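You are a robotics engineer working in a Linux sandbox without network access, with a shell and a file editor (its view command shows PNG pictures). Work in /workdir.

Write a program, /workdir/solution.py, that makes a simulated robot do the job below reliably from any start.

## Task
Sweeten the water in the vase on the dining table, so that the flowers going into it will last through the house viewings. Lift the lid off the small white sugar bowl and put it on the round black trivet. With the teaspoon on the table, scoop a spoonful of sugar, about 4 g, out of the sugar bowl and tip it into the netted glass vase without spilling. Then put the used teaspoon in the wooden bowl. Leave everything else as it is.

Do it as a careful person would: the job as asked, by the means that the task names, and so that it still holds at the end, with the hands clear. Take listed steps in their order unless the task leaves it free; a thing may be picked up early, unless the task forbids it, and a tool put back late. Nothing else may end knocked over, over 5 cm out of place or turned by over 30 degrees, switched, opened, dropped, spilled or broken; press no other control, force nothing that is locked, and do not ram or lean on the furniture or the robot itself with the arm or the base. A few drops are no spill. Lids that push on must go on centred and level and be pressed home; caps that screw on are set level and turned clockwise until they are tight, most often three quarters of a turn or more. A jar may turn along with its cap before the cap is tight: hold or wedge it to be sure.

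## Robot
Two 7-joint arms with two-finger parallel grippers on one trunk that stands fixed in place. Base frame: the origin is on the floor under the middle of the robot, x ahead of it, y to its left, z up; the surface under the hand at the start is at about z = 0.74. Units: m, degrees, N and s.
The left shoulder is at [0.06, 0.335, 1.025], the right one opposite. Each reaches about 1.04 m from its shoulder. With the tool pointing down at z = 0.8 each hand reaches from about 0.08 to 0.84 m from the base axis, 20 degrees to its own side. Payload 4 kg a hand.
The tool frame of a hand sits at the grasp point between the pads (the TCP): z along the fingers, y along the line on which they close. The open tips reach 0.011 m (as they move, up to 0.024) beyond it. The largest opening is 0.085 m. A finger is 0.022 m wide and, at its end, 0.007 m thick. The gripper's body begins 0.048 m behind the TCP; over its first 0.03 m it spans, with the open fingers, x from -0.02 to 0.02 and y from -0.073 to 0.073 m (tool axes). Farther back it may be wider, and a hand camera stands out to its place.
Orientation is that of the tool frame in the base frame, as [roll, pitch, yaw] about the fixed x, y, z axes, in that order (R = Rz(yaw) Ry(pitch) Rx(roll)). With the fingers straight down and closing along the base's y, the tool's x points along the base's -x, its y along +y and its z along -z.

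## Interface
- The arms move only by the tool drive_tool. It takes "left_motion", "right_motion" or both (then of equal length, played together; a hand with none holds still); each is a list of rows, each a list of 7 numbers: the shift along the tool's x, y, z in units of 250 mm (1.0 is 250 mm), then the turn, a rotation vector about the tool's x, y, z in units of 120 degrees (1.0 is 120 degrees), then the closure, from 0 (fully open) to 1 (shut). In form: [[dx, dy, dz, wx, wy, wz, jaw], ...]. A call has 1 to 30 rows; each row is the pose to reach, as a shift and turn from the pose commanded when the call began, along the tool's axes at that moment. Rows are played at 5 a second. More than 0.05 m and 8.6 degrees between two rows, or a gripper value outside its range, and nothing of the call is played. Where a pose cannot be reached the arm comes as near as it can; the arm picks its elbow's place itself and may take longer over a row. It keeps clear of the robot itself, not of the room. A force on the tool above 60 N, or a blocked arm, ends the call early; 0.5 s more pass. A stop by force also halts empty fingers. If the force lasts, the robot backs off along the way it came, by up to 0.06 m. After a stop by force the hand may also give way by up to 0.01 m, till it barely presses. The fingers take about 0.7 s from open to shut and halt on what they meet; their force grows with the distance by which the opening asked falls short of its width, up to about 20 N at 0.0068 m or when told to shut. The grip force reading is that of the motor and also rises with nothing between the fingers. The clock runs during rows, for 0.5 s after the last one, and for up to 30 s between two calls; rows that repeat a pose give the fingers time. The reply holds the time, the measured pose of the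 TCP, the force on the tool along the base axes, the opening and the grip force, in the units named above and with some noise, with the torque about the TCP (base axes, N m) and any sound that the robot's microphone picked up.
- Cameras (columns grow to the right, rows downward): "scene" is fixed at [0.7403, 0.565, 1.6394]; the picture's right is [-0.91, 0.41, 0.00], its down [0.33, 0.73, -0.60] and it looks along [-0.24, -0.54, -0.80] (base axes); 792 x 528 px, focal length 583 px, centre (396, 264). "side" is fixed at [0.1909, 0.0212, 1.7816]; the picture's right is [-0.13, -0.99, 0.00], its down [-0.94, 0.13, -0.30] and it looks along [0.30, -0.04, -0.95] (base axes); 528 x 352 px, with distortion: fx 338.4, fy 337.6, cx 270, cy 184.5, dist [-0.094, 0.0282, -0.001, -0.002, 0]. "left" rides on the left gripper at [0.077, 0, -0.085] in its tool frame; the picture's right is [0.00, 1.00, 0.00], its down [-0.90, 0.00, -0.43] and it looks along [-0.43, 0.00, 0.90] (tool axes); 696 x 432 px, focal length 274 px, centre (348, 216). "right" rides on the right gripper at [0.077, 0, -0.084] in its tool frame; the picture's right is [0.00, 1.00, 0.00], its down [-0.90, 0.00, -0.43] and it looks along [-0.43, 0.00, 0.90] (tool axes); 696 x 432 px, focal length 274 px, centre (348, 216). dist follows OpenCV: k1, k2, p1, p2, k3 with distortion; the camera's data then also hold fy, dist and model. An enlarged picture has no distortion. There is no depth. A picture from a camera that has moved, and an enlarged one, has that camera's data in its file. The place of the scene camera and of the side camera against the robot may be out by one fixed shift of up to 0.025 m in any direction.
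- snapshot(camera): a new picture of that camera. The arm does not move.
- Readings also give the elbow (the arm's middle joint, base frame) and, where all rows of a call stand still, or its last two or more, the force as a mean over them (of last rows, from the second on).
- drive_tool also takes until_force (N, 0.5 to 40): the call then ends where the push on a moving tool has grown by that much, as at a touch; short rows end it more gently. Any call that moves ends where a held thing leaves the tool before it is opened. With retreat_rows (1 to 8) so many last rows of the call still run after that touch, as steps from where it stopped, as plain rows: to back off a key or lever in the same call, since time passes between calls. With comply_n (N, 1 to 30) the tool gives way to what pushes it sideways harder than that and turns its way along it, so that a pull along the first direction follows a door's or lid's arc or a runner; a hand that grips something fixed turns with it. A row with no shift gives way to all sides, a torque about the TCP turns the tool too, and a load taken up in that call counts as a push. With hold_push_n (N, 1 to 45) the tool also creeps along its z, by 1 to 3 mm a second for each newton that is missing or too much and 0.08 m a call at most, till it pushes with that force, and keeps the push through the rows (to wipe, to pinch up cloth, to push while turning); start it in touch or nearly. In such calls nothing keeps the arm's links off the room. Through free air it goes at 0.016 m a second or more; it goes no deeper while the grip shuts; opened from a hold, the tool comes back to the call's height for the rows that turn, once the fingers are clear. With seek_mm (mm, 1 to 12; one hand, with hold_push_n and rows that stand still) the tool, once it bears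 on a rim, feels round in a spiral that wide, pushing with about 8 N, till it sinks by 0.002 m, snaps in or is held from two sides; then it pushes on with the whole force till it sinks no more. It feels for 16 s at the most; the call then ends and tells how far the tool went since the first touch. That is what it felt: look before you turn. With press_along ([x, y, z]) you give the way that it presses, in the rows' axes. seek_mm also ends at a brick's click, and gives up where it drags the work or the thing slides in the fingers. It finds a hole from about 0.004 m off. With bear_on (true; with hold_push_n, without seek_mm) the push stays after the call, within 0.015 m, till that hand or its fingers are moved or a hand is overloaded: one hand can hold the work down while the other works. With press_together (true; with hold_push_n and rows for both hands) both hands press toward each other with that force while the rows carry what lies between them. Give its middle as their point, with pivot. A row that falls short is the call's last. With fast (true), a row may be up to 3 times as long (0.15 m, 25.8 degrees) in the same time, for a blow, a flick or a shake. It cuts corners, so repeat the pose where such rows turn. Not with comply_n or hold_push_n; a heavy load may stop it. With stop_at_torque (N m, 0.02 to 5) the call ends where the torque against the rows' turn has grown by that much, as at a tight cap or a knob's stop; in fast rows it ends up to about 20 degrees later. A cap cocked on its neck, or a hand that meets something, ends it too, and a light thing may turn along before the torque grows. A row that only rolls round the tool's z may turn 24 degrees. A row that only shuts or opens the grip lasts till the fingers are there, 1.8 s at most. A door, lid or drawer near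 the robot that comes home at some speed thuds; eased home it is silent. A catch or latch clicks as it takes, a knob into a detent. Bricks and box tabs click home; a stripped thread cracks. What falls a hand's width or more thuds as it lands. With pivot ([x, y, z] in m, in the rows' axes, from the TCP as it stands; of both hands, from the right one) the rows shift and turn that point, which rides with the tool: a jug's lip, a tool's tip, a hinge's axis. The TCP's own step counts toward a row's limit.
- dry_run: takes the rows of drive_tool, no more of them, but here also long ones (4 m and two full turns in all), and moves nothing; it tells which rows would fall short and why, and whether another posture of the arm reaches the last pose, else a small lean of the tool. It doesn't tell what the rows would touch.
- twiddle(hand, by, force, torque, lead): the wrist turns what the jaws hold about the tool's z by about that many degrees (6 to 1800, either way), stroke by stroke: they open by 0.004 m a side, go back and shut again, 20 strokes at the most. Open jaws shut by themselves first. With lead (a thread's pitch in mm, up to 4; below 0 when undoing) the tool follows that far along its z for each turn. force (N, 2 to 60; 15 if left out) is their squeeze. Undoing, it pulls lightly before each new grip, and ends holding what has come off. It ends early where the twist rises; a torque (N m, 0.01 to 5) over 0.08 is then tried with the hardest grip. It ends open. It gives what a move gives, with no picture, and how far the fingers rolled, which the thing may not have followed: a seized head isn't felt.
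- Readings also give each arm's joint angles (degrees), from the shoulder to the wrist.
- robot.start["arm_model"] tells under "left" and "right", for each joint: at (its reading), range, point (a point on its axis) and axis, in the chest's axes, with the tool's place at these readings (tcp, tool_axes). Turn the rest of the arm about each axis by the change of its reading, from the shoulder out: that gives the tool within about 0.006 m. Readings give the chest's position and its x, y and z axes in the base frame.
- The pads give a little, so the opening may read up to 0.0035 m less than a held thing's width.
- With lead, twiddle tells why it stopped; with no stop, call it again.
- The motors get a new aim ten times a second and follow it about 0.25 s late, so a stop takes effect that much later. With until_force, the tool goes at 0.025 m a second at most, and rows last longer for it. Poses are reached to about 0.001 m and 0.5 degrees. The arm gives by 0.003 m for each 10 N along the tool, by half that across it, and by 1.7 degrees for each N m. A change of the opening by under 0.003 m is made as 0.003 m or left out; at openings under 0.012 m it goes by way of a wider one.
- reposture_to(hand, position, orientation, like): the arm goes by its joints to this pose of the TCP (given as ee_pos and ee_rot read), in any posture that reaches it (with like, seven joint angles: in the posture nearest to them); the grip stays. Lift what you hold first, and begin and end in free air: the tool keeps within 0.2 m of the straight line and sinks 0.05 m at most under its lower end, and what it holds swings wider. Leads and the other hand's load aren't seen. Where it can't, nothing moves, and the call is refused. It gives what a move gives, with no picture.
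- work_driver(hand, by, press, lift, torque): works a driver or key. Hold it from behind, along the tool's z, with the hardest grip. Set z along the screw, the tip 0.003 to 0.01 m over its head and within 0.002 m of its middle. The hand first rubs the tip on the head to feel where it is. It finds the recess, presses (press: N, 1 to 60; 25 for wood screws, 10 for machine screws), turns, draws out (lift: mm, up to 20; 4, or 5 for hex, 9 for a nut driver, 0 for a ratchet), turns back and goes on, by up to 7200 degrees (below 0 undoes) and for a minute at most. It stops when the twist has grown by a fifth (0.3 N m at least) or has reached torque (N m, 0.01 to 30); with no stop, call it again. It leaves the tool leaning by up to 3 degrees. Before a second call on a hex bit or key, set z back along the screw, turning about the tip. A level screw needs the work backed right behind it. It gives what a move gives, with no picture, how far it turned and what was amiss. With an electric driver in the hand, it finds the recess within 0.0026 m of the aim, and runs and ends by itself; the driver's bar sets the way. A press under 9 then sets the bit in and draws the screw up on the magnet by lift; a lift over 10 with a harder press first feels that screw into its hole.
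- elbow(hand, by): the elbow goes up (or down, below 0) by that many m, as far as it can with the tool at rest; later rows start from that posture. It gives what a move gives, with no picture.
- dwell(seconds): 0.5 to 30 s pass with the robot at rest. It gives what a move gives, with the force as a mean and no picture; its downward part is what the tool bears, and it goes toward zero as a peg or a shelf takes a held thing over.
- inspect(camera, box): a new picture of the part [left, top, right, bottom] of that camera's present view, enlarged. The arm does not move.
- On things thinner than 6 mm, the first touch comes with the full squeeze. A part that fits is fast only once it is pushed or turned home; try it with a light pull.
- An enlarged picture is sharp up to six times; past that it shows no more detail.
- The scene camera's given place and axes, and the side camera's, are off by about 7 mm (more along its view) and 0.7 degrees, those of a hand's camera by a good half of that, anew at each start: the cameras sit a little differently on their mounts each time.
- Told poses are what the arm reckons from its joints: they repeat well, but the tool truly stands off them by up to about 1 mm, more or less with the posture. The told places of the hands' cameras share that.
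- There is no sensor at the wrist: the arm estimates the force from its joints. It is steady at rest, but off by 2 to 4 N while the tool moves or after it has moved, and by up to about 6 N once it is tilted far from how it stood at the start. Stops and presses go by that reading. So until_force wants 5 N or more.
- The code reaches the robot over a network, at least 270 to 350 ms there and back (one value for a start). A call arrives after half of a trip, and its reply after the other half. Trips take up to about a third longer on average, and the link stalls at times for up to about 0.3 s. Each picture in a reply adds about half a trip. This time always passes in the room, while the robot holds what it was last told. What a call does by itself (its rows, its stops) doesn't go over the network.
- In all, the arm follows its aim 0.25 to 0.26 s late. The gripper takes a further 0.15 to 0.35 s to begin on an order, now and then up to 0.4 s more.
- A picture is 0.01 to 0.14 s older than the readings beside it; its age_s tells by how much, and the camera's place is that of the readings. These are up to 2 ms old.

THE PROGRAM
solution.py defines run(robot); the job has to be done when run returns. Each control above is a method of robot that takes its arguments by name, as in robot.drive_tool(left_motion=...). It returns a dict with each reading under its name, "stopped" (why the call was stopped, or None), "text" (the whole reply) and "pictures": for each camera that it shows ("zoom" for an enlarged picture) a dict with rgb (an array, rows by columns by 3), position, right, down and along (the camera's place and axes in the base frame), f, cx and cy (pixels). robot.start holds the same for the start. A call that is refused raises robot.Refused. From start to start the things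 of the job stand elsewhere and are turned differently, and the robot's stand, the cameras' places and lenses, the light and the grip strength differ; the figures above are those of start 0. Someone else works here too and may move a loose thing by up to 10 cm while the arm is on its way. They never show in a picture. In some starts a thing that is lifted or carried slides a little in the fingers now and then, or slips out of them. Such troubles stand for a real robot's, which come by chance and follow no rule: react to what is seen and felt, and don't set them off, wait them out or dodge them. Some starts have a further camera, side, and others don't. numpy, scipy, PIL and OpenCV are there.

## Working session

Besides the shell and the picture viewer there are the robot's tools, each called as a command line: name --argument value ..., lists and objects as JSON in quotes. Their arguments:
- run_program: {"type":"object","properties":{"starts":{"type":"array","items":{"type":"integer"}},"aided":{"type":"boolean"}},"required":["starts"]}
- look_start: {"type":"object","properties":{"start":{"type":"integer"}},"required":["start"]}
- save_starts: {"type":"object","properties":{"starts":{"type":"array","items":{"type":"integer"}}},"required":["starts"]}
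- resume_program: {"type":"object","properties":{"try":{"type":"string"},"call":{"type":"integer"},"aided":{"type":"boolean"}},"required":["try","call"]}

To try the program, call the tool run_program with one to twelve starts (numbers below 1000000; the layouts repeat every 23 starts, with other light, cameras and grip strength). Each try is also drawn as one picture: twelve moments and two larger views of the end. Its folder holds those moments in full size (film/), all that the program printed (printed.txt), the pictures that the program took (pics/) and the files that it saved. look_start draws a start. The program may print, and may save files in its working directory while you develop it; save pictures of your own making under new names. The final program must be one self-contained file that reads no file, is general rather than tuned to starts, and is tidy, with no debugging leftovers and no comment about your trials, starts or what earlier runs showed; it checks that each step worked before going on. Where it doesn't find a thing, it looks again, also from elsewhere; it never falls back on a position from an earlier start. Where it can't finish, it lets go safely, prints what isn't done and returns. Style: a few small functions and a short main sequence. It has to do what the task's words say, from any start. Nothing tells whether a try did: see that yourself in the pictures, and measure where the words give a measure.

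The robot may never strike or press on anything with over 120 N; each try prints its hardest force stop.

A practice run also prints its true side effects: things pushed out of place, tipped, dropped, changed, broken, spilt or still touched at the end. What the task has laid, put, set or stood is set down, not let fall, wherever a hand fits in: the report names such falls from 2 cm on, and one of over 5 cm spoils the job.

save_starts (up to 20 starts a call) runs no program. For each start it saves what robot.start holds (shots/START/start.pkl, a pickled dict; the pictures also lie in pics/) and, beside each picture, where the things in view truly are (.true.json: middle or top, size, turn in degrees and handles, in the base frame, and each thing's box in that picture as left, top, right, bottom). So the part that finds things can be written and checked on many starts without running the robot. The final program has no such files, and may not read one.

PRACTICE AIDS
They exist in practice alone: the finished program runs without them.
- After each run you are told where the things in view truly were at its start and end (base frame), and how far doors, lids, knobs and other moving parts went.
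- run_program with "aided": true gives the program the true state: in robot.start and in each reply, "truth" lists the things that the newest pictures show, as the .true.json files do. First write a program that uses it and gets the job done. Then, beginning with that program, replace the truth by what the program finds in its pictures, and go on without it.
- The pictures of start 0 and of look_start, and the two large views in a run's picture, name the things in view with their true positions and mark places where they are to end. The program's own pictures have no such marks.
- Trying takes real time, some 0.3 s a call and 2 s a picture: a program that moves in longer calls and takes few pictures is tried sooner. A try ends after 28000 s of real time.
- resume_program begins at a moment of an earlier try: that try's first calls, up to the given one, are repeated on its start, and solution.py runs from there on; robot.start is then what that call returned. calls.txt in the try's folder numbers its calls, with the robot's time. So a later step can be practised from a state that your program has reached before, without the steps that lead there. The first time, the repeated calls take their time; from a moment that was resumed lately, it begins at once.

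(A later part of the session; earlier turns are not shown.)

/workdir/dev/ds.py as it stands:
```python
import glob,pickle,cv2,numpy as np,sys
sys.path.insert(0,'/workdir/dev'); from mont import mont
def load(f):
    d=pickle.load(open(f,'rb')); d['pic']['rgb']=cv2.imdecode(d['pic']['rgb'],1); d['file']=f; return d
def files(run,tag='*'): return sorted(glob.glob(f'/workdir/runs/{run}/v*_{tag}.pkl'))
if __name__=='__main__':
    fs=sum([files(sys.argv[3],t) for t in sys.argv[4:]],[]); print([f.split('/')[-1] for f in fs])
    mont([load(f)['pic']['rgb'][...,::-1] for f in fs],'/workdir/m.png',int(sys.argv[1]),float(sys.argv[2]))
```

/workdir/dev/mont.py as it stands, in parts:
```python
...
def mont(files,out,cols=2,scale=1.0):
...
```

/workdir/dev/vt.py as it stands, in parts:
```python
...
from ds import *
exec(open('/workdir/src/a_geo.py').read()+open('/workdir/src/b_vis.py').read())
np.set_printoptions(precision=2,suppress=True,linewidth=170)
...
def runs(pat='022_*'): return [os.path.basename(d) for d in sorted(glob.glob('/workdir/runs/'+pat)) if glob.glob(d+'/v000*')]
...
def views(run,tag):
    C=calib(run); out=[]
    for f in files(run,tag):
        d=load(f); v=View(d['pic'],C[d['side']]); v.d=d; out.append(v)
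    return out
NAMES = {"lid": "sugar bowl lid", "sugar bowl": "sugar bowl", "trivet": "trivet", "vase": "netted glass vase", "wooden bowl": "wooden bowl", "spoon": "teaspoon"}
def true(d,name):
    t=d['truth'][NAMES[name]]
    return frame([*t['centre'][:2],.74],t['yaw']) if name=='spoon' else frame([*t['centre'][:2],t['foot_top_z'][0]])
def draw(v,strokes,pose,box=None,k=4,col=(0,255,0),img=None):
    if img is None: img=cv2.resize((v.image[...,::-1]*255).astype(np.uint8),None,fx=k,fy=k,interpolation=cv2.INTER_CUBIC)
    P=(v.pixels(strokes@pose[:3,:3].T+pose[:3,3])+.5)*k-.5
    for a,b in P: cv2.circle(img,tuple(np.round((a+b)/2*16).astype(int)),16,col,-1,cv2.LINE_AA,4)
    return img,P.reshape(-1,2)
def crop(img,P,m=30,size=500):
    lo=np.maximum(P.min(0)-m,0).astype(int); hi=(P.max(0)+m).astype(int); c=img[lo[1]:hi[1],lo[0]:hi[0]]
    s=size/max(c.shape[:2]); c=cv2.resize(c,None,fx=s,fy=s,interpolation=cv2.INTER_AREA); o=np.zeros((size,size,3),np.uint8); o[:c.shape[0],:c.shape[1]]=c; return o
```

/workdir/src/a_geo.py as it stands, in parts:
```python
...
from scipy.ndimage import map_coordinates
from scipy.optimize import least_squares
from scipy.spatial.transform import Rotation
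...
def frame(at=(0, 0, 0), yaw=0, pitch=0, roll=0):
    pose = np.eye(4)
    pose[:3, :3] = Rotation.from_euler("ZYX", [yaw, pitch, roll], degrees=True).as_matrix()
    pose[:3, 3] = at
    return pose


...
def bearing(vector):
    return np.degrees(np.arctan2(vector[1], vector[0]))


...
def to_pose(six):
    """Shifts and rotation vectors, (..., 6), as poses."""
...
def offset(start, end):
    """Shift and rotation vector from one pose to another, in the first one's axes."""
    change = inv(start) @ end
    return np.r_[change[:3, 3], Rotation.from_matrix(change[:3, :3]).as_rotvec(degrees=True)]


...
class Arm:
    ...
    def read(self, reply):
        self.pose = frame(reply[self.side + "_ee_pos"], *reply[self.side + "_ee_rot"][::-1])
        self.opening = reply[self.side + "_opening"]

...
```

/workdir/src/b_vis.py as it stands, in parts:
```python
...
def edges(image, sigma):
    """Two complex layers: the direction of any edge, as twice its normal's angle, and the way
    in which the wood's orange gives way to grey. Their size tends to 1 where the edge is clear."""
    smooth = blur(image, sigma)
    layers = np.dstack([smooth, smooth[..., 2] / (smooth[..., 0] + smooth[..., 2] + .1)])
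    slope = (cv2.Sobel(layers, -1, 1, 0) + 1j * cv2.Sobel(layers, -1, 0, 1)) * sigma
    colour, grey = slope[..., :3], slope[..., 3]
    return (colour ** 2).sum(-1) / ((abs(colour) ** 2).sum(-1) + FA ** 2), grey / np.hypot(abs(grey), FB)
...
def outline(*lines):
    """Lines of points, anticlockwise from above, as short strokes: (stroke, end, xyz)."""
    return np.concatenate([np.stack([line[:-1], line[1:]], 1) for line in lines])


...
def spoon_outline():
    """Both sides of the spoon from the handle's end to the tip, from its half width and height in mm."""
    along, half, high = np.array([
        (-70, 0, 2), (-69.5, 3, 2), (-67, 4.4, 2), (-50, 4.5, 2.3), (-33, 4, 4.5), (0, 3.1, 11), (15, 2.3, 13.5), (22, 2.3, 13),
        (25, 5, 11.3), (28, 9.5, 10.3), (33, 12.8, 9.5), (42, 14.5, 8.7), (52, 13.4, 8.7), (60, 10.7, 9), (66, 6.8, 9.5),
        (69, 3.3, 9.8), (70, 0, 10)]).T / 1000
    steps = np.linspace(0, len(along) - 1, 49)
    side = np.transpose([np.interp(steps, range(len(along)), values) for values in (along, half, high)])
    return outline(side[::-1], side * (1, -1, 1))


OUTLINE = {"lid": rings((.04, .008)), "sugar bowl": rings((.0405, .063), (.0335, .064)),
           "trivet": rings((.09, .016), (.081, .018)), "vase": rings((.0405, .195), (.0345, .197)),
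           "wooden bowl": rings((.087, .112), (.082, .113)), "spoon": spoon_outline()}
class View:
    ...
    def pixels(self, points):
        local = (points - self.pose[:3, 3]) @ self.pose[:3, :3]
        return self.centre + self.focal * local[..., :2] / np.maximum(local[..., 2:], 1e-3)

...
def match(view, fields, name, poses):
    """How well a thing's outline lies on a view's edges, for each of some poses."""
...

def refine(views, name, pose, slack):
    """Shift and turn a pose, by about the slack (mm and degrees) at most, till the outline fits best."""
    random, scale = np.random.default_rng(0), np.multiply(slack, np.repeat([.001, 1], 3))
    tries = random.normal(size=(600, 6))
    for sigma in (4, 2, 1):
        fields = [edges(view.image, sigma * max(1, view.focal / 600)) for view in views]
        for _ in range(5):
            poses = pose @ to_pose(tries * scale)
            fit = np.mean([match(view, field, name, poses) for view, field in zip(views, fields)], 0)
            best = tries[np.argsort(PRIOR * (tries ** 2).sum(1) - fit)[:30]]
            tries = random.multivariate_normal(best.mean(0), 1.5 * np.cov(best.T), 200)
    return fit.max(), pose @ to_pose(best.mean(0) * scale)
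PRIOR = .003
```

View /workdir/m.png

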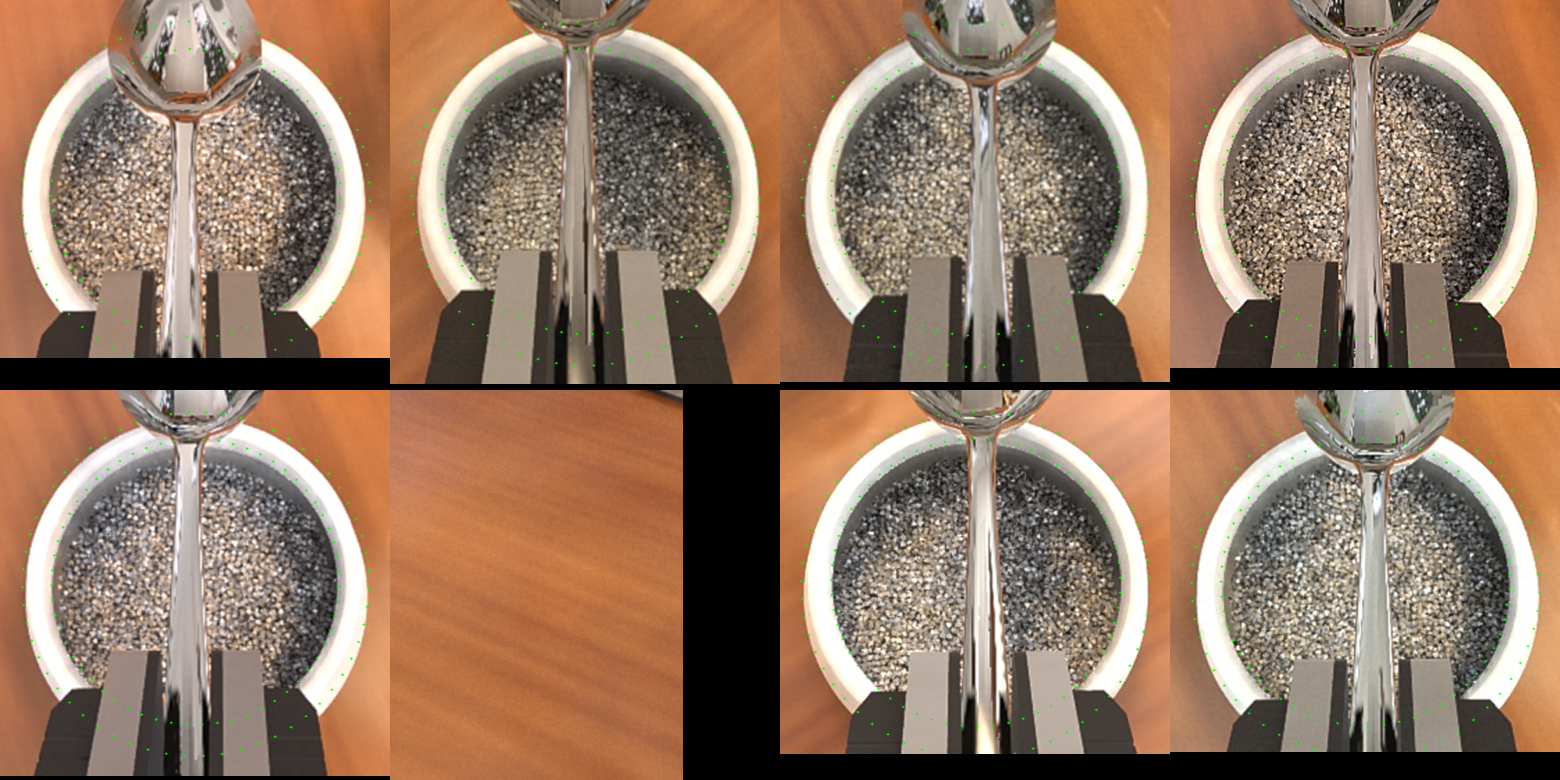

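```bash
cd /workdir && cat > /tmp/g.py <<'E'
exec(open('/workdir/dev/vt.py').read())
ims=[]
def pairs(pat):
  for r in runs(pat):
    G=views(r,'grip')
    for tag in ('sugarbowl','woodenbowl'):
        for v in views(r,tag):
            g=[x for x in G if np.allclose(x.d['pose'],v.d['pose'],atol=1e-3)]
            if g: yield r,tag,v,g[0]
def report(P,d):
    t=d['truth']['teaspoon']; c=(P@[0,0,.007,1])[:3]; e=P[:3,:3].T@(c-t['centre'])*1000
    return e, np.degrees(np.arccos(P[2,2]))-t['tilt']
if __name__=='__main__':
  for r,tag,v,g in pairs('022_*'):
    S=v.d['pose']@inv(v.d['grip']); t=time.time()
    f,P=refine([v,g],'spoon',S,(5,.7,4,2,5,1))
    print(r,tag[:5],f'{f:.2f}',offset(S,P)*np.repeat([1000,1],3),*report(P,v.d),round(time.time()-t,1))
    img,Q=draw(v,OUTLINE['spoon'],P,k=4); ims.append(crop(img,Q,size=520)[:,:190])
  mont(ims,'/workdir/m.png',8,1)
E
python3 /tmp/g.py
```

```text
022_start0 sugar 0.66 [-7.95  0.8  -2.73  0.49 10.44  0.06] [0.25 0.82 2.3 ] 0.5473291329297894 0.5
022_start0 woode 1.13 [-10.91   0.24  -3.54  -0.42   5.46  -0.4 ] [1.28 0.82 0.14] -0.634947563374709 0.4
022_start13 sugar 0.95 [ 0.86  0.37  2.25 -0.61  0.79 -1.38] [1.24 0.14 1.21] 0.4980433374586255 0.4
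022_start13 woode 1.10 [-0.07  1.49  1.48  0.15  0.39 -1.29] [0.96 1.8  1.21] 0.4924419335579202 0.4
022_start15 sugar 0.77 [-2.86 -1.32 -1.56  0.35  6.03  0.58] [ 0.67 -1.49  1.74] 0.33418391407435166 0.4
022_start15 woode 1.01 [-14.47  -1.62  -6.06  -1.37  12.02   1.29] [ 0.98 -0.97 -0.25] -0.8714045478429924 0.4
022_start19 sugar 0.88 [-0.    0.1   3.7   0.    2.42  0.15] [0.93 0.09 4.55] 2.52145282470115 0.4
022_start19 woode 1.12 [ 0.68  2.01  0.87  0.24  0.27 -0.95] [0.72 1.6  0.76] 0.06950745886001641 0.4
022_start2 sugar 0.93 [ 0.62  0.65  1.41 -1.42  0.11 -0.5 ] [0.95 0.53 0.92] 0.04977556508687897 0.4
022_start2 woode 1.13 [ 0.88 -1.14  0.2  -2.78 -0.5   1.39] [ 1.94 -0.86 -0.11] -0.4385298639590758 0.4
022_start20 sugar 0.65 [13.36 -0.61 -1.45  0.19 14.5   1.32] [16.69 -1.81  4.44] 10.400028219493478 0.4
022_start20 woode 1.04 [-7.39 -0.19 -4.06 -2.68  6.66  1.08] [ 1.   -0.03  0.34] -0.3944488315983179 0.4
022_start6 sugar 0.94 [ 0.78  0.72  1.33 -1.59  0.33 -1.72] [0.79 1.19 1.77] 0.1889737567881724 0.4
022_start6 woode 1.18 [ 2.11 -0.66  3.51 -1.33 -6.57  0.33] [ 1.49 -0.38 -0.12] -0.7510021219492771 0.4
022_start9 sugar 0.87 [-3.95 -0.49  1.22  1.07  4.25 -0.15] [-0.06 -0.75  2.31] 1.1715181977017046 0.4
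022_start9 woode 1.09 [-11.56   0.52  -5.03   2.23   6.8   -0.95] [ 0.9   0.35 -1.09] -0.16553345209768366 0.4
```

View /workdir/m.png

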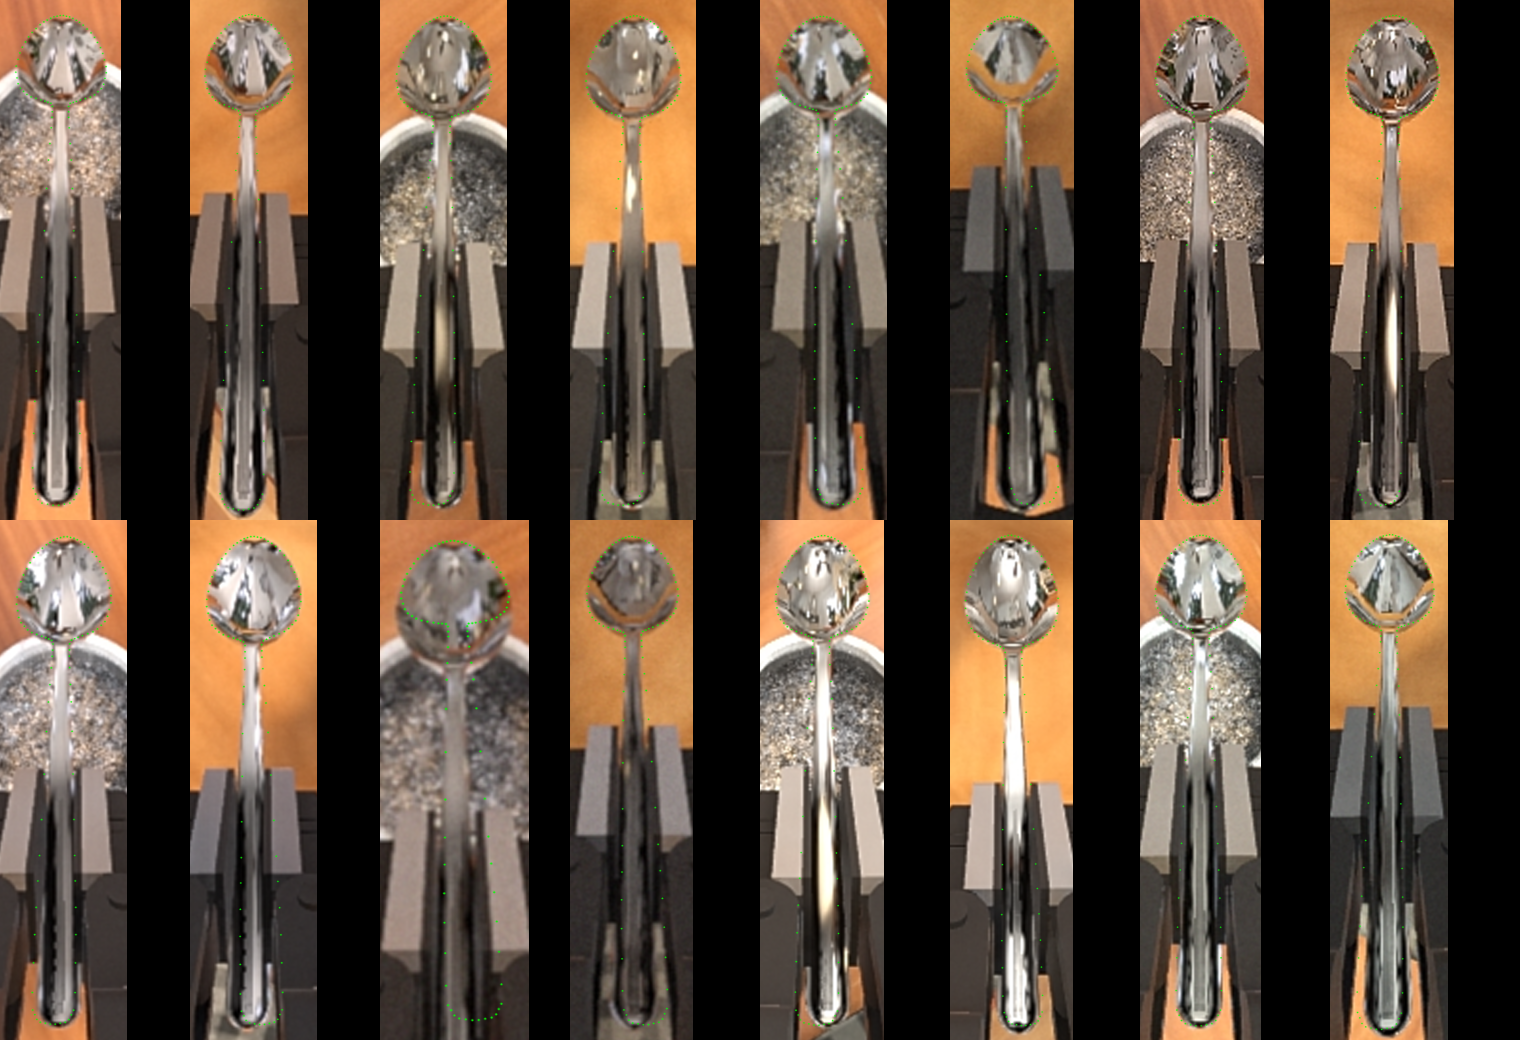

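```bash
cd /workdir && cat > /tmp/l.py <<'E'
import pickle,glob,json,numpy as np
np.set_printoptions(precision=2,suppress=True,linewidth=200)
for s in range(23):
    T={}
    for f in glob.glob(f'shots/{s}/pics/*.true.json'):
        j=json.load(open(f)); 
        for t in (j if isinstance(j,list) else j.get('things',j)): T[t['name']]=t
    st=pickle.load(open(f'shots/{s}/start.pkl','rb')); p=st['pictures']['scene']; a=np.array(p['along']); c=np.array(p['position']); at=c+a*(.74-c[2])/a[2]
    o=f"{s:2d} L{st['left_ee_pos'][1]:5.2f} R{st['right_ee_pos'][1]:5.2f} at{at[:2]} {'side' if 'side' in st['pictures'] else '    '}"
    for n in ('sugar bowl','trivet','netted glass vase','wooden bowl','teaspoon','salt shaker'):
        t=T.get(n); o+=f" |{n[:3]} "+(f"{t['centre'][0]:.2f} {t['centre'][1]:5.2f}" if t else '  --  --  ')+(f" {t['yaw']:4.0f}" if t and n=='teaspoon' else '')
    print(o,[n for n in T if n not in('sugar bowl','trivet','netted glass vase','wooden bowl','teaspoon','salt shaker','sugar bowl lid','checked place mat')])
E
python3 /tmp/l.py; cat runs/022_start20/printed.txt; python3 dev/ds.py 3 0.6 022_start20 survey
```

```text
 0 L 0.22 R-0.19 at[ 0.47 -0.05] side |sug 0.68  0.00 |tri 0.67  0.27 |net 0.82 -0.00 |woo 0.40  0.12 |tea 0.40 -0.25    1 |sal 0.50  0.45 []
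 1 L 0.09 R-0.24 at[0.5  0.06] side |sug 0.63 -0.05 |tri 0.62  0.22 |net 0.79 -0.06 |woo 0.40 -0.12 |tea 0.49 -0.39   20 |sal 0.45  0.40 []
 2 L 0.17 R-0.27 at[ 0.47 -0.15] side |sug 0.63 -0.05 |tri 0.62  0.22 |net 0.89 -0.10 |woo 0.33  0.04 |tea 0.37 -0.42 -110 |sal 0.45  0.40 []
 3 L 0.13 R-0.15 at[ 0.39 -0.04] side |sug 0.63 -0.05 |tri 0.62  0.22 |net 0.87 -0.06 |woo 0.37 -0.02 |tea 0.54 -0.16  -99 |sal 0.45  0.40 []
 4 L-0.03 R-0.34 at[ 0.53 -0.38] side |sug 0.63 -0.25 |tri 0.62  0.02 |net 1.03 -0.28 |woo 0.34 -0.16 |tea 0.66 -0.60  122 |sal   --  --   []
 5 L 0.10 R-0.25 at[ 0.46 -0.12] side |sug 0.68 -0.10 |tri 0.67  0.17 |net 0.92 -0.11 |woo 0.44 -0.21 |tea 0.46 -0.47   60 |sal 0.50  0.35 []
 6 L 0.20 R-0.17 at[0.4  0.12] side |sug 0.73  0.05 |tri 0.72  0.32 |net 0.90  0.05 |woo 0.44 -0.06 |tea 0.47 -0.30  -64 |sal   --  --   []
 7 L 0.11 R-0.25 at[0.27 0.  ] side |sug 0.63 -0.05 |tri 0.62  0.22 |net 0.86 -0.08 |woo 0.33  0.08 |tea 0.56 -0.43 -156 |sal 0.45  0.40 []
 8 L 0.14 R-0.13 at[0.4  0.04] side |sug 0.63  0.00 |tri 0.62  0.27 |net 0.86 -0.05 |woo 0.31 -0.12 |tea 0.67 -0.20 -101 |sal   --  --   []
 9 L 0.13 R-0.26 at[ 0.45 -0.18] side |sug 0.63 -0.10 |tri 0.62  0.17 |net 0.83 -0.16 |woo 0.33 -0.04 |tea 0.49 -0.30 -174 |sal 0.45  0.35 []
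10 L 0.12 R-0.26 at[ 0.52 -0.27] side |sug 0.68 -0.10 |tri 0.67  0.17 |net 0.95 -0.13 |woo 0.42 -0.17 |tea 0.68 -0.44   11 |sal 0.50  0.35 []
11 L 0.05 R-0.45 at[0.58 0.03] side |sug 0.63 -0.25 |tri 0.62  0.02 |net 1.03 -0.27 |woo 0.34 -0.11 |tea 0.62 -0.42  -11 |sal 0.45  0.20 []
12 L 0.17 R-0.23 at[ 0.55 -0.17] side |sug 0.63  0.00 |tri 0.62  0.27 |net 0.90 -0.01 |woo 0.40 -0.08 |tea 0.57 -0.33  -51 |sal 0.45  0.45 []
13 L-0.01 R-0.45 at[ 0.44 -0.34] side |sug 0.63 -0.25 |tri 0.62  0.02 |net 1.03 -0.29 |woo 0.34 -0.28 |tea 0.41 -0.52   16 |sal 0.45  0.20 []
14 L 0.17 R-0.19 at[ 0.37 -0.05] side |sug 0.63 -0.05 |tri 0.62  0.22 |net 0.95 -0.04 |woo 0.29 -0.01 |tea 0.43 -0.37  -35 |sal 0.45  0.40 []
15 L 0.15 R-0.21 at[ 0.46 -0.  ] side |sug 0.63  0.00 |tri 0.62  0.27 |net 0.99  0.01 |woo 0.28  0.05 |tea 0.69 -0.23 -132 |sal   --  --   []
16 L 0.18 R-0.18 at[ 0.61 -0.1 ] side |sug 0.63  0.05 |tri 0.62  0.32 |net 0.98  0.02 |woo 0.30  0.02 |tea 0.51 -0.33  -18 |sal   --  --   []
17 L 0.17 R-0.20 at[0.66 0.02] side |sug 0.63  0.00 |tri 0.62  0.27 |net 0.93 -0.04 |woo 0.44 -0.01 |tea 0.70 -0.37  123 |sal   --  --   []
18 L 0.19 R-0.14 at[ 0.53 -0.23] side |sug 0.63 -0.05 |tri 0.62  0.22 |net 0.98 -0.05 |woo 0.29 -0.08 |tea 0.61 -0.23  -40 |sal 0.45  0.40 []
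19 L 0.16 R-0.29 at[ 0.5  -0.15] side |sug 0.63 -0.10 |tri 0.62  0.17 |net 0.80 -0.07 |woo 0.44 -0.07 |tea 0.62 -0.28  138 |sal 0.45  0.35 []
20 L 0.49 R 0.07 at[0.43 0.25] side |sug 0.63  0.45 |tri 0.62  0.72 |net 1.02  0.44 |woo 0.40  0.32 |tea 0.63  0.10   32 |sal   --  --   []
21 L 0.14 R-0.22 at[ 0.47 -0.14] side |sug 0.68  0.00 |tri 0.67  0.27 |net 0.90 -0.06 |woo 0.43 -0.05 |tea 0.71 -0.28   86 |sal 0.50  0.45 []
22 L 0.14 R-0.15 at[ 0.27 -0.16] side |sug 0.63 -0.05 |tri 0.62  0.22 |net 0.83 -0.07 |woo 0.35  0.02 |tea 0.44 -0.28   56 |sal 0.45  0.40 []
lid left ease 1 heading 11
trivet left ease 1 heading 35
spoon left ease 1 heading 32
touch 0.5
  grip d [-0.1  0.9  0.5] tilt 0 pitch -0.0 open 0.008
sugar bowl left ease 1 heading -29
TROUBLE sweeten the spoon slipped out [0.592 0.17  0.887]
[0.622, 0.097, 0.747] 18
spoon left ease 1 heading 27
touch 0.4
  grip d [0.2 0.5 1.1] tilt 2 pitch 0.1 open 0.008
sugar bowl left ease 1 heading -29
  grip d [-2.2  0.8 -1.8] tilt 29 pitch 24.9 open 0.0076
vase left ease 1 heading 6
wooden bowl left ease 1 heading -93
  grip d [-8.2  0.1 -3.5] tilt 45 pitch 37.9 open 0.0076
[0.398, 0.346, 0.916] 45
[0.399, 0.349, 0.802] 47
['v000_survey.pkl', 'v001_survey.pkl', 'v002_survey.pkl', 'v003_survey.pkl', 'v004_survey.pkl', 'v005_survey.pkl']
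```

View /workdir/m.png

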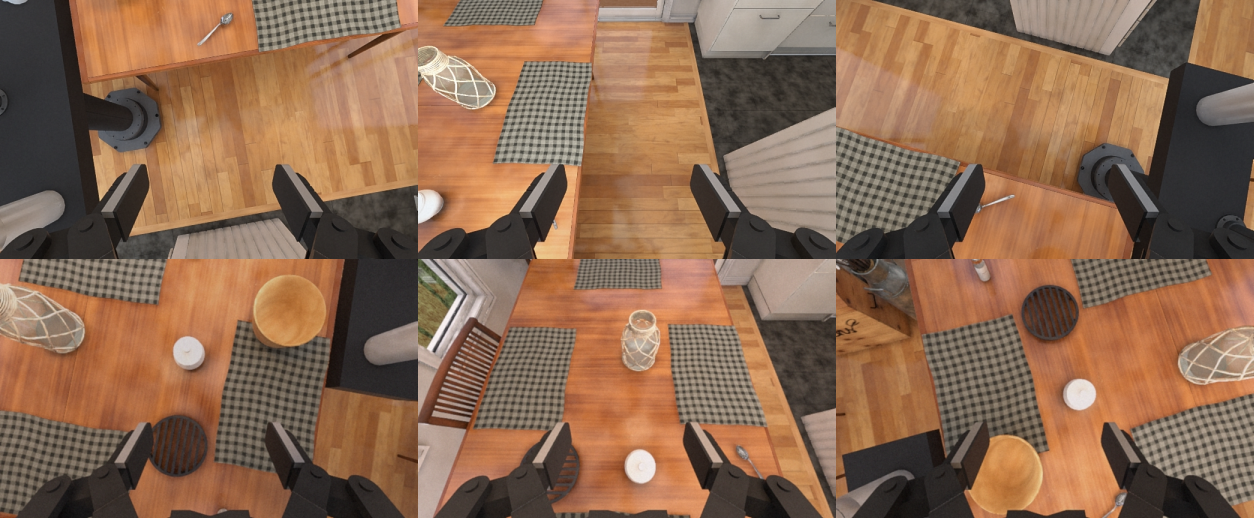

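```bash
cd /workdir && python3 -c "import scipy,cv2,numpy;print(scipy.__version__,cv2.__version__,numpy.__version__)"; python3 - <<'E'
import re
s=open('/workdir/src/b_vis.py').read()
i=s.index('def refine(')
s=s[:i]+'''def refine(views, name, pose, slack):
    """Shift and turn a pose, by the slack (mm and degrees) at most, till the outline fits best."""
    scale = np.multiply(slack, np.repeat([.001, 1], 3))
    tries = np.random.default_rng(0).uniform(-1, 1, (150, 6))
    for sigma in (3, 1.2):
        fields = [edges(view.image, sigma * max(1, view.focal / 600)) for view in views]

        def misfit(shares):
            poses = pose @ to_pose(shares.T * scale)
            return PRIOR * (shares ** 2).sum(0) - np.mean([match(*seen, name, poses) for seen in zip(views, fields)], 0)

        best = differential_evolution(misfit, [(-1, 1)] * 6, "rand1bin", 30, tol=0, mutation=.5, recombination=.9, seed=0,
                                      polish=False, init=tries, updating="deferred", vectorized=True)
        tries = best.population
    return -best.fun, pose @ to_pose(best.x * scale)
PRIOR = .02
'''
open('/workdir/src/b_vis.py','w').write(s)
s=open('/workdir/src/a_geo.py').read()
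s=s.replace("from scipy.optimize import least_squares","from scipy.optimize import differential_evolution, least_squares")
open('/workdir/src/a_geo.py','w').write(s)
E
sed -i 's/(5,.7,4,2,5,1)/(20,2,12,4,20,.7)/' /tmp/g.py; python3 /tmp/g.py
```

```text
1.16.1 4.12.0 2.3.5Traceback (most recent call last):
  File "/tmp/g.py", line 16, in <module>
    f,P=refine([v,g],'spoon',S,(20,2,12,4,20,.7))
        ~~~~~~^^^^^^^^^^^^^^^^^^^^^^^^^^^^^^^^^^^
  File "<string>", line 323, in refine
    return fun(*args, **kwargs)
    with DifferentialEvolutionSolver(func, bounds, args=args,
         ~~~~~~~~~~~~~~~~~~~~~~~~~~~^^^^^^^^^^^^^^^^^^^^^^^^^
                                     strategy=strategy,
                                     ^^^^^^^^^^^^^^^^^^
    ...<11 lines>...
                                     integrality=integrality,
                                     ^^^^^^^^^^^^^^^^^^^^^^^^
                                     vectorized=vectorized) as solver:
                                     ^^^^^^^^^^^^^^^^^^^^^^
    raise ValueError("Please select a valid mutation strategy")
ValueError: Please select a valid mutation strategy
```

```bash
cd /workdir && sed -i 's/\[(-1, 1)\] \* 6, "rand1bin", 30, tol=0/[(-1, 1)] * 6, strategy="rand1bin", maxiter=30, tol=0/' src/b_vis.py && python3 /tmp/g.py
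```

```text
022_start0 sugar 0.66 [-8.01  0.73 -2.4   0.86 10.6  -0.11] [0.14 0.73 2.62] 0.7200036593452168 0.9
022_start0 woode 1.17 [-11.02   0.18  -3.36  -0.47   5.55  -0.36] [1.16 0.77 0.32] -0.5425365441358423 0.9
022_start13 sugar 0.99 [-0.09 -0.69  3.4  -1.24  1.16 -0.19] [ 0.31 -0.91  2.33] 0.8823204185166098 0.9
022_start13 woode 1.12 [-0.96  0.36  2.44 -1.27  0.73 -0.1 ] [0.13 0.77 2.19] 0.8526082233683567 0.8
022_start15 sugar 0.80 [-3.25 -0.91 -1.31 -0.35  5.96  0.06] [ 0.26 -1.01  1.94] 0.2625122463129088 0.9
022_start15 woode 0.98 [-15.99  -0.51  -3.49   0.07  13.     0.03] [-0.94 -0.04  1.96] 0.09644880292555769 0.9
022_start19 sugar 0.92 [1.04 0.19 2.46 0.25 2.09 0.11] [2.   0.17 3.34] 2.191535363029516 0.9
022_start19 woode 1.12 [ 1.16  0.97  0.54 -0.83  0.29  0.16] [1.23 0.66 0.45] 0.09169534601065266 0.9
022_start2 sugar 0.96 [ 0.76  0.67  1.22 -1.16  0.1  -0.41] [1.1  0.53 0.73] 0.027636633328512517 0.9
022_start2 woode 1.20 [ 1.55  0.73 -0.98  0.77 -1.13 -0.52] [ 2.52  0.63 -1.29] -1.130579906851878 0.9
022_start20 sugar 0.64 [13.31  0.6  -2.74 -1.21 13.4   0.2 ] [16.92 -0.14  2.86] 9.319062343421834 0.9
022_start20 woode 1.06 [-7.37  0.73 -4.29 -0.78  6.48  0.12] [1.02 0.68 0.12] -0.6102810075720271 0.9
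022_start6 sugar 0.90 [ 0.32 -1.42  2.46 -3.51  1.07  0.64] [ 0.41 -0.86  2.8 ] 1.0516697104009332 0.9
022_start6 woode 1.23 [ 1.99 -0.64  3.66 -1.2  -6.55  0.27] [ 1.39 -0.38  0.04] -0.7328958959176255 0.9
022_start9 sugar 0.91 [-3.92 -0.51  1.19  0.85  4.29 -0.15] [-0.03 -0.75  2.28] 1.2017638583842043 0.9
022_start9 woode 1.13 [-12.2   -0.13  -3.8    1.41   7.48  -0.16] [ 0.2  -0.15  0.08] 0.5015129776558069 0.8
```

```bash
cd /workdir && cat > /tmp/g2.py <<'E'
__name__='x'; exec(open('/tmp/g.py').read())
for r,tag,v,g in pairs('022_start[20]*'):
    S=v.d['pose']@inv(v.d['grip']); f,P=refine([v,g],'spoon',S,(20,2,12,4,20,.7))
    img,Q=draw(g,OUTLINE['spoon'],P,k=3); Q=g.pixels(OUTLINE['spoon'][OUTLINE['spoon'][:,0,0]>.01].reshape(-1,3)@P[:3,:3].T+P[:3,3])*3
    ims.append(crop(img,Q,m=60,size=500))
mont(ims,'/workdir/m.png',3,1)
E
python3 /tmp/g2.py
```

```text
(no output)
```

View /workdir/m.png

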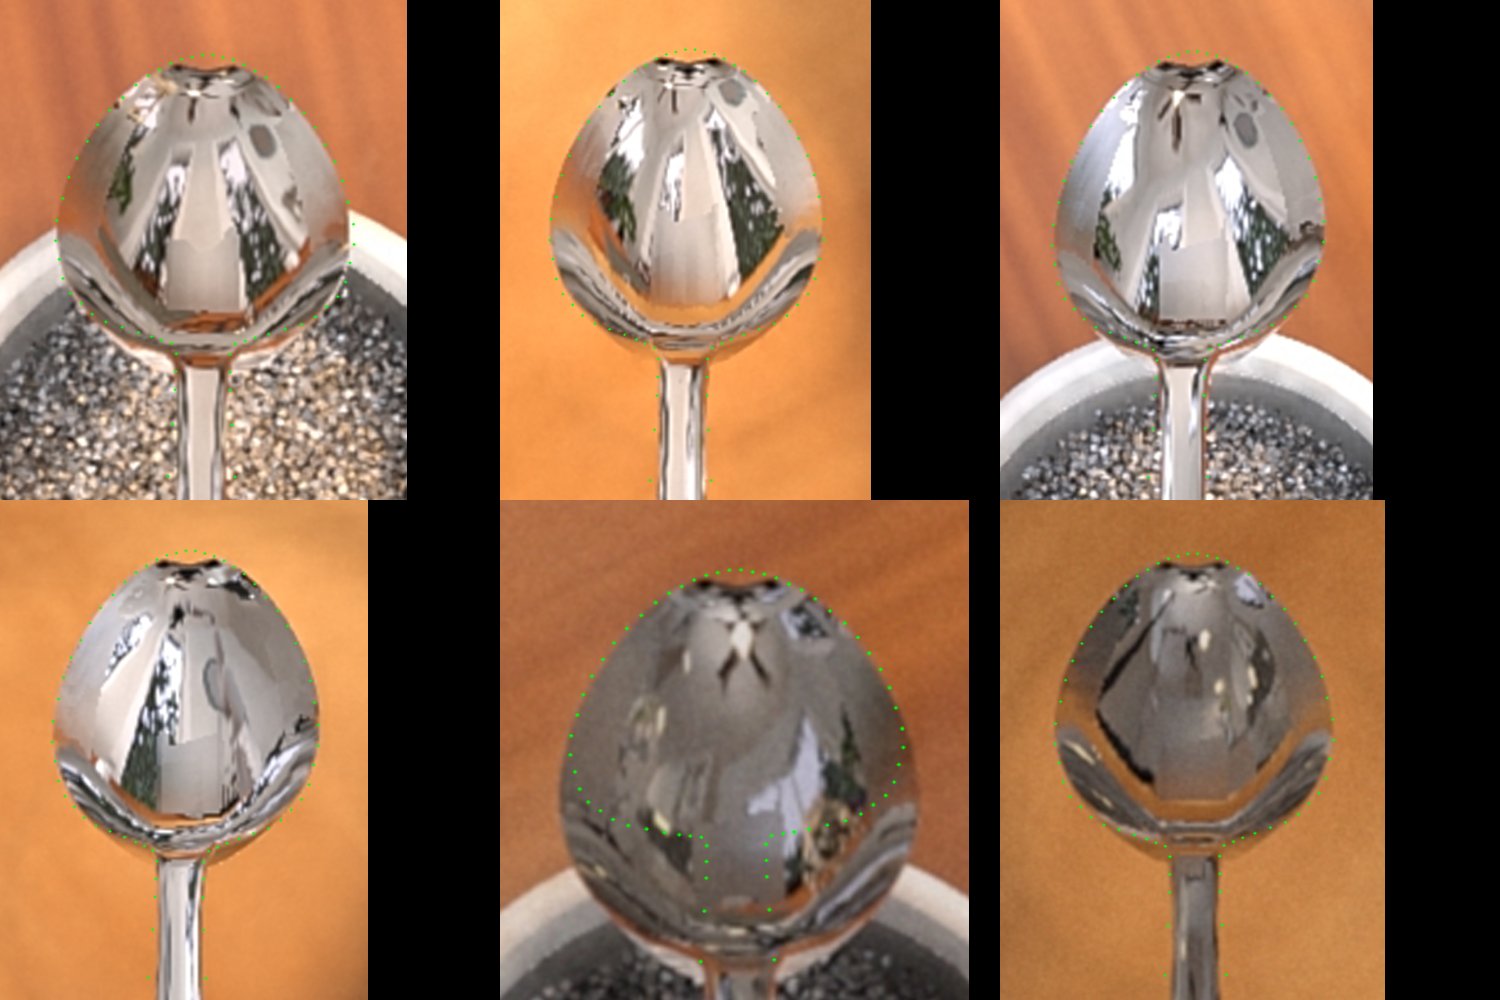

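```bash
cd /workdir && cat > /tmp/shape.py <<'E'
__name__='x'; exec(open('/tmp/g.py').read())
K=np.array([(-70,0,2),(-69,2.7,2),(-66,4.1,2),(-56,4.4,2.2),(-45,4.3,2.7),(-33,3.8,4.5),(-20,3.3,7),(-7,2.8,9.7),(6,2.4,12.3),(20,2.1,13.3),(24,3.5,11.8),(27,8.5,10.5),(33,12.8,9.5),(42,14.5,8.7),(52,13.4,8.7),(60,10.7,9),(66,6.8,9.5),(69,3.5,9.8),(69,0,9.8)])
def mk(K):
    along,half,high=K.T/1000; steps=np.linspace(0,len(along)-1,3*len(along)-2)
    side=np.transpose([np.interp(steps,range(len(along)),v) for v in (along,half,high)]); return outline(side[::-1],side*(1,-1,1))
def tp(d):
    t=d['truth']['teaspoon']; S=d['pose']@inv(d['grip']); p=-np.degrees(np.arcsin(S[2,0]))
    return frame(t['centre'],t['yaw'] if not d['held'] else bearing(S[:3,0]),t['tilt'] if d['held'] else 0)@frame((0,0,-.007))
sets=[]
for r,tag,v,g in pairs('02[12]_*'): sets.append(([v,g],tp(v.d),(3,2,3,3,2,.7)))
for r in runs('02[12]_*'):
    for v in views(r,'spoon'):
        if v.d['truth']['teaspoon']['tilt']<3: sets.append(([v],tp(v.d),(4,3,0,0,0,3)))
    g=views(r,'grip')[0]; sets.append(([g],tp(g.d),(2,2,2,3,1,.7)))
F=[[edges(v.image,1.0*max(1,v.focal/600)) for v in V] for V,_,_ in sets]
for it in range(2):
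    OUTLINE['spoon']=mk(K); P=[refine(V,'spoon',T,sl)[1] for V,T,sl in sets]
    E=np.array([offset(s[1],p) for s,p in zip(sets,P)])*np.repeat([1000,1],3)
    for n in (1,2): 
        m=np.array([len(s[0])==n and (n==2 or s[2][2]==0) for s in sets]); print(n,E[m].mean(0),E[m].std(0))
    def tot(K):
        OUTLINE['spoon']=mk(K); return np.mean([match(v,f,'spoon',p[None])[0] for (V,_,_),fs,p in zip(sets,F,P) for v,f in zip(V,fs)])
    cur=tot(K); print(cur)
    for sweep in range(2):
      for i in range(len(K)):
        for j in (1,0):
            if j==1 and i in (0,len(K)-1) or j==0 and 2<i<9: continue
            for d in (.3,-.3):
                for _ in range(3):
                    K2=K.copy(); K2[i,j]+=d; s=tot(K2)
                    if s>cur+.0005: K,cur=K2,s
                    else: break
    print(cur,K.round(1).tolist())
E
time python3 /tmp/shape.py
```

```text
Traceback (most recent call last):
ValueError: not enough values to unpack (expected 2, got 0)

During handling of the above exception, another exception occurred:

Traceback (most recent call last):
  File "/tmp/shape.py", line 13, in <module>
    if v.d['truth']['teaspoon']['tilt']<3: sets.append(([v],tp(v.d),(4,3,0,0,0,3)))
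                                                            ~~^^^^^
  File "/tmp/shape.py", line 7, in tp
    t=d['truth']['teaspoon']; S=d['pose']@inv(d['grip']); p=-np.degrees(np.arcsin(S[2,0]))
                                          ~~~^^^^^^^^^^^
numpy.linalg.LinAlgError: 0-dimensional array given. Array must be at least two-dimensional

real	0m0.940s
user	0m0.963s
sys	0m0.154s
```

```bash
cd /workdir && python3 - <<'E'
s=open('/tmp/shape.py').read()
s=s.replace("S=d['pose']@inv(d['grip']); p=-np.degrees(np.arcsin(S[2,0]))","S=d['pose']@inv(d['grip']) if d['held'] else None")
open('/tmp/shape.py','w').write(s)
E
time python3 /tmp/shape.py
```

```text
1 [ 0.79 -0.17  0.    0.    0.    0.09] [0.54 0.57 0.   0.   0.   0.37]
2 [ 1.03 -0.06  1.19 -0.45  0.21 -0.07] [0.73 0.84 0.86 1.31 0.45 0.42]
1.079609083847598
1.1192813326851523 [[-70.0, 0.0, 2.0], [-69.3, 2.7, 2.0], [-66.0, 4.1, 2.0], [-56.0, 4.1, 2.2], [-45.0, 4.3, 2.7], [-33.0, 3.8, 4.5], [-20.0, 3.3, 7.0], [-7.0, 2.5, 9.7], [6.0, 1.8, 12.3], [20.3, 2.1, 13.3], [24.0, 4.1, 11.8], [27.0, 7.9, 10.5], [33.0, 12.5, 9.5], [41.7, 14.5, 8.7], [52.0, 13.7, 8.7], [60.3, 10.7, 9.0], [66.0, 7.1, 9.5], [69.0, 3.5, 9.8], [68.4, 0.0, 9.8]]
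1 [ 0.82 -0.17  0.    0.    0.    0.09] [0.54 0.57 0.   0.   0.   0.34]
2 [ 0.92  0.05  1.37 -0.45  0.34 -0.14] [0.72 0.83 0.81 1.21 0.49 0.4 ]
1.1289356712238143
1.1302845702389164 [[-70.0, 0.0, 2.0], [-69.3, 2.7, 2.0], [-66.0, 4.1, 2.0], [-56.0, 4.1, 2.2], [-45.0, 4.3, 2.7], [-33.0, 3.8, 4.5], [-20.0, 3.3, 7.0], [-7.0, 2.5, 9.7], [6.0, 1.8, 12.3], [20.3, 2.1, 13.3], [24.0, 4.1, 11.8], [27.0, 7.9, 10.5], [33.3, 12.5, 9.5], [41.4, 14.5, 8.7], [52.0, 13.7, 8.7], [60.3, 10.7, 9.0], [66.0, 7.1, 9.5], [69.0, 3.5, 9.8], [68.4, 0.0, 9.8]]
real	1m13.504s
user	1m11.915s
sys	0m1.146s
```

```bash
cd /workdir && python3 - <<'E'
s=open('/workdir/src/b_vis.py').read()
i=s.index('    along, half, high = np.array(['); j=s.index('    side = np.transpose([np.interp')
s=s[:i]+'''    along, half, high = np.array([
        (-69.3, 0, 2), (-68.5, 2.7, 2), (-65, 4.1, 2.2), (-55, 4.2, 2.5), (-44, 4.2, 3.2), (-32, 3.8, 5), (-19, 3.3, 7.5),
        (-6, 2.5, 10.3), (7, 1.9, 12.9), (21, 2.1, 13.8), (24.8, 4.1, 12.4), (27.8, 7.9, 11.1), (34, 12.5, 10.1),
        (42.3, 14.5, 9.4), (52.8, 13.7, 9.4), (61, 10.7, 9.6), (66.8, 7.1, 10.1), (69.8, 3.5, 10.4), (69.3, 0, 10.4)]).T / 1000
    steps = np.linspace(0, len(along) - 1, 55)
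'''+s[j:]
open('/workdir/src/b_vis.py','w').write(s)
E
sed -i "s/pairs('022_\*')/pairs('02[12]_*')/" /tmp/g.py; python3 /tmp/g.py
```

```text
021_start21 sugar 0.94 [ 0.08 -0.59  3.02  0.2   2.07 -0.01] [ 0.47 -1.37  2.43] 2.3654383524674607 1.0
021_start21 woode 1.22 [ 0.36  0.55  1.02  1.86  0.15 -0.32] [1.02 0.64 1.26] 0.1866885510821632 1.0
021_start4 sugar 1.00 [-2.31 -0.16  4.07 -2.57  1.15 -0.69] [-1.49  1.5   4.67] 1.374991883024439 1.0
021_start4 woode 1.10 [-3.02 -1.49  4.98 -1.87  1.84 -0.42] [-3.42 -0.89  3.09] 1.7792813039933648 1.0
021_start6 sugar 0.87 [-2.   -1.5   4.8  -1.    2.42 -0.7 ] [-1.9  -0.34  4.45] 1.743584305923747 0.9
022_start0 sugar 0.76 [-8.82  0.66 -2.12  0.6  11.41  0.09] [-0.65  0.69  2.73] 1.5241264255028497 0.9
022_start0 woode 1.14 [-12.72   0.35  -1.81   0.57   6.62  -0.26] [-0.58  0.82  1.67] 0.5243934343659973 1.0
022_start13 sugar 0.94 [ 0.84  0.14  0.57  0.11  0.28 -0.68] [ 1.19 -0.19 -0.48] -0.016306248477942376 1.0
022_start13 woode 1.16 [-0.11  0.87  0.33 -0.18  0.61 -0.41] [0.99 1.21 0.08] 0.711050197895247 1.0
022_start15 sugar 0.91 [-3.75 -1.29 -2.08 -1.61  6.09  0.53] [-0.15 -1.25  1.09] 0.44273077438601405 1.0
022_start15 woode 0.95 [-17.11  -0.48  -3.46   0.56  13.24   0.02] [-2.02 -0.05  1.73] 0.3386399620386058 1.0
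022_start19 sugar 0.94 [ 0.72  0.8   0.44 -1.43  1.15 -0.43] [1.66 0.95 1.3 ] 1.27983008343843 1.0
022_start19 woode 1.19 [ 0.14  1.26  0.25 -0.4   0.44 -0.16] [0.23 0.91 0.15] 0.24357006536268955 1.0
022_start2 sugar 0.99 [-0.48  0.56  1.81  0.29  1.11 -0.22] [-0.04  0.26  1.29] 1.0124455889233772 1.0
022_start2 woode 1.22 [ 0.03  0.74 -0.65  1.42 -0.54 -0.37] [ 1.09  0.54 -0.93] -0.5305840228665133 1.0
022_start20 sugar 0.80 [-3.29  0.73  1.42  0.74  5.77 -0.08] [-0.7  -0.13  3.12] 1.6767870855960858 1.0
022_start20 woode 1.06 [-8.18  0.05 -4.94 -2.69  6.33  0.69] [ 0.27  0.27 -0.61] -0.7122886517918303 0.9
022_start6 sugar 0.95 [ 0.62 -0.07  0.33 -1.63  0.5  -0.63] [0.69 0.42 0.75] 0.3440583581358396 0.9
022_start6 woode 1.27 [ 1.01 -0.72  3.06 -1.67 -6.59  0.31] [ 0.34 -0.38 -0.45] -0.7609807240044688 0.9
022_start9 sugar 0.97 [-5.55 -0.5   1.42  0.51  4.71 -0.01] [-1.63 -0.71  2.36] 1.6145947948620893 0.9
022_start9 woode 1.11 [-13.54  -0.3   -3.25   1.16   8.03  -0.12] [-1.13 -0.29  0.44] 1.0376132724783957 0.9
```

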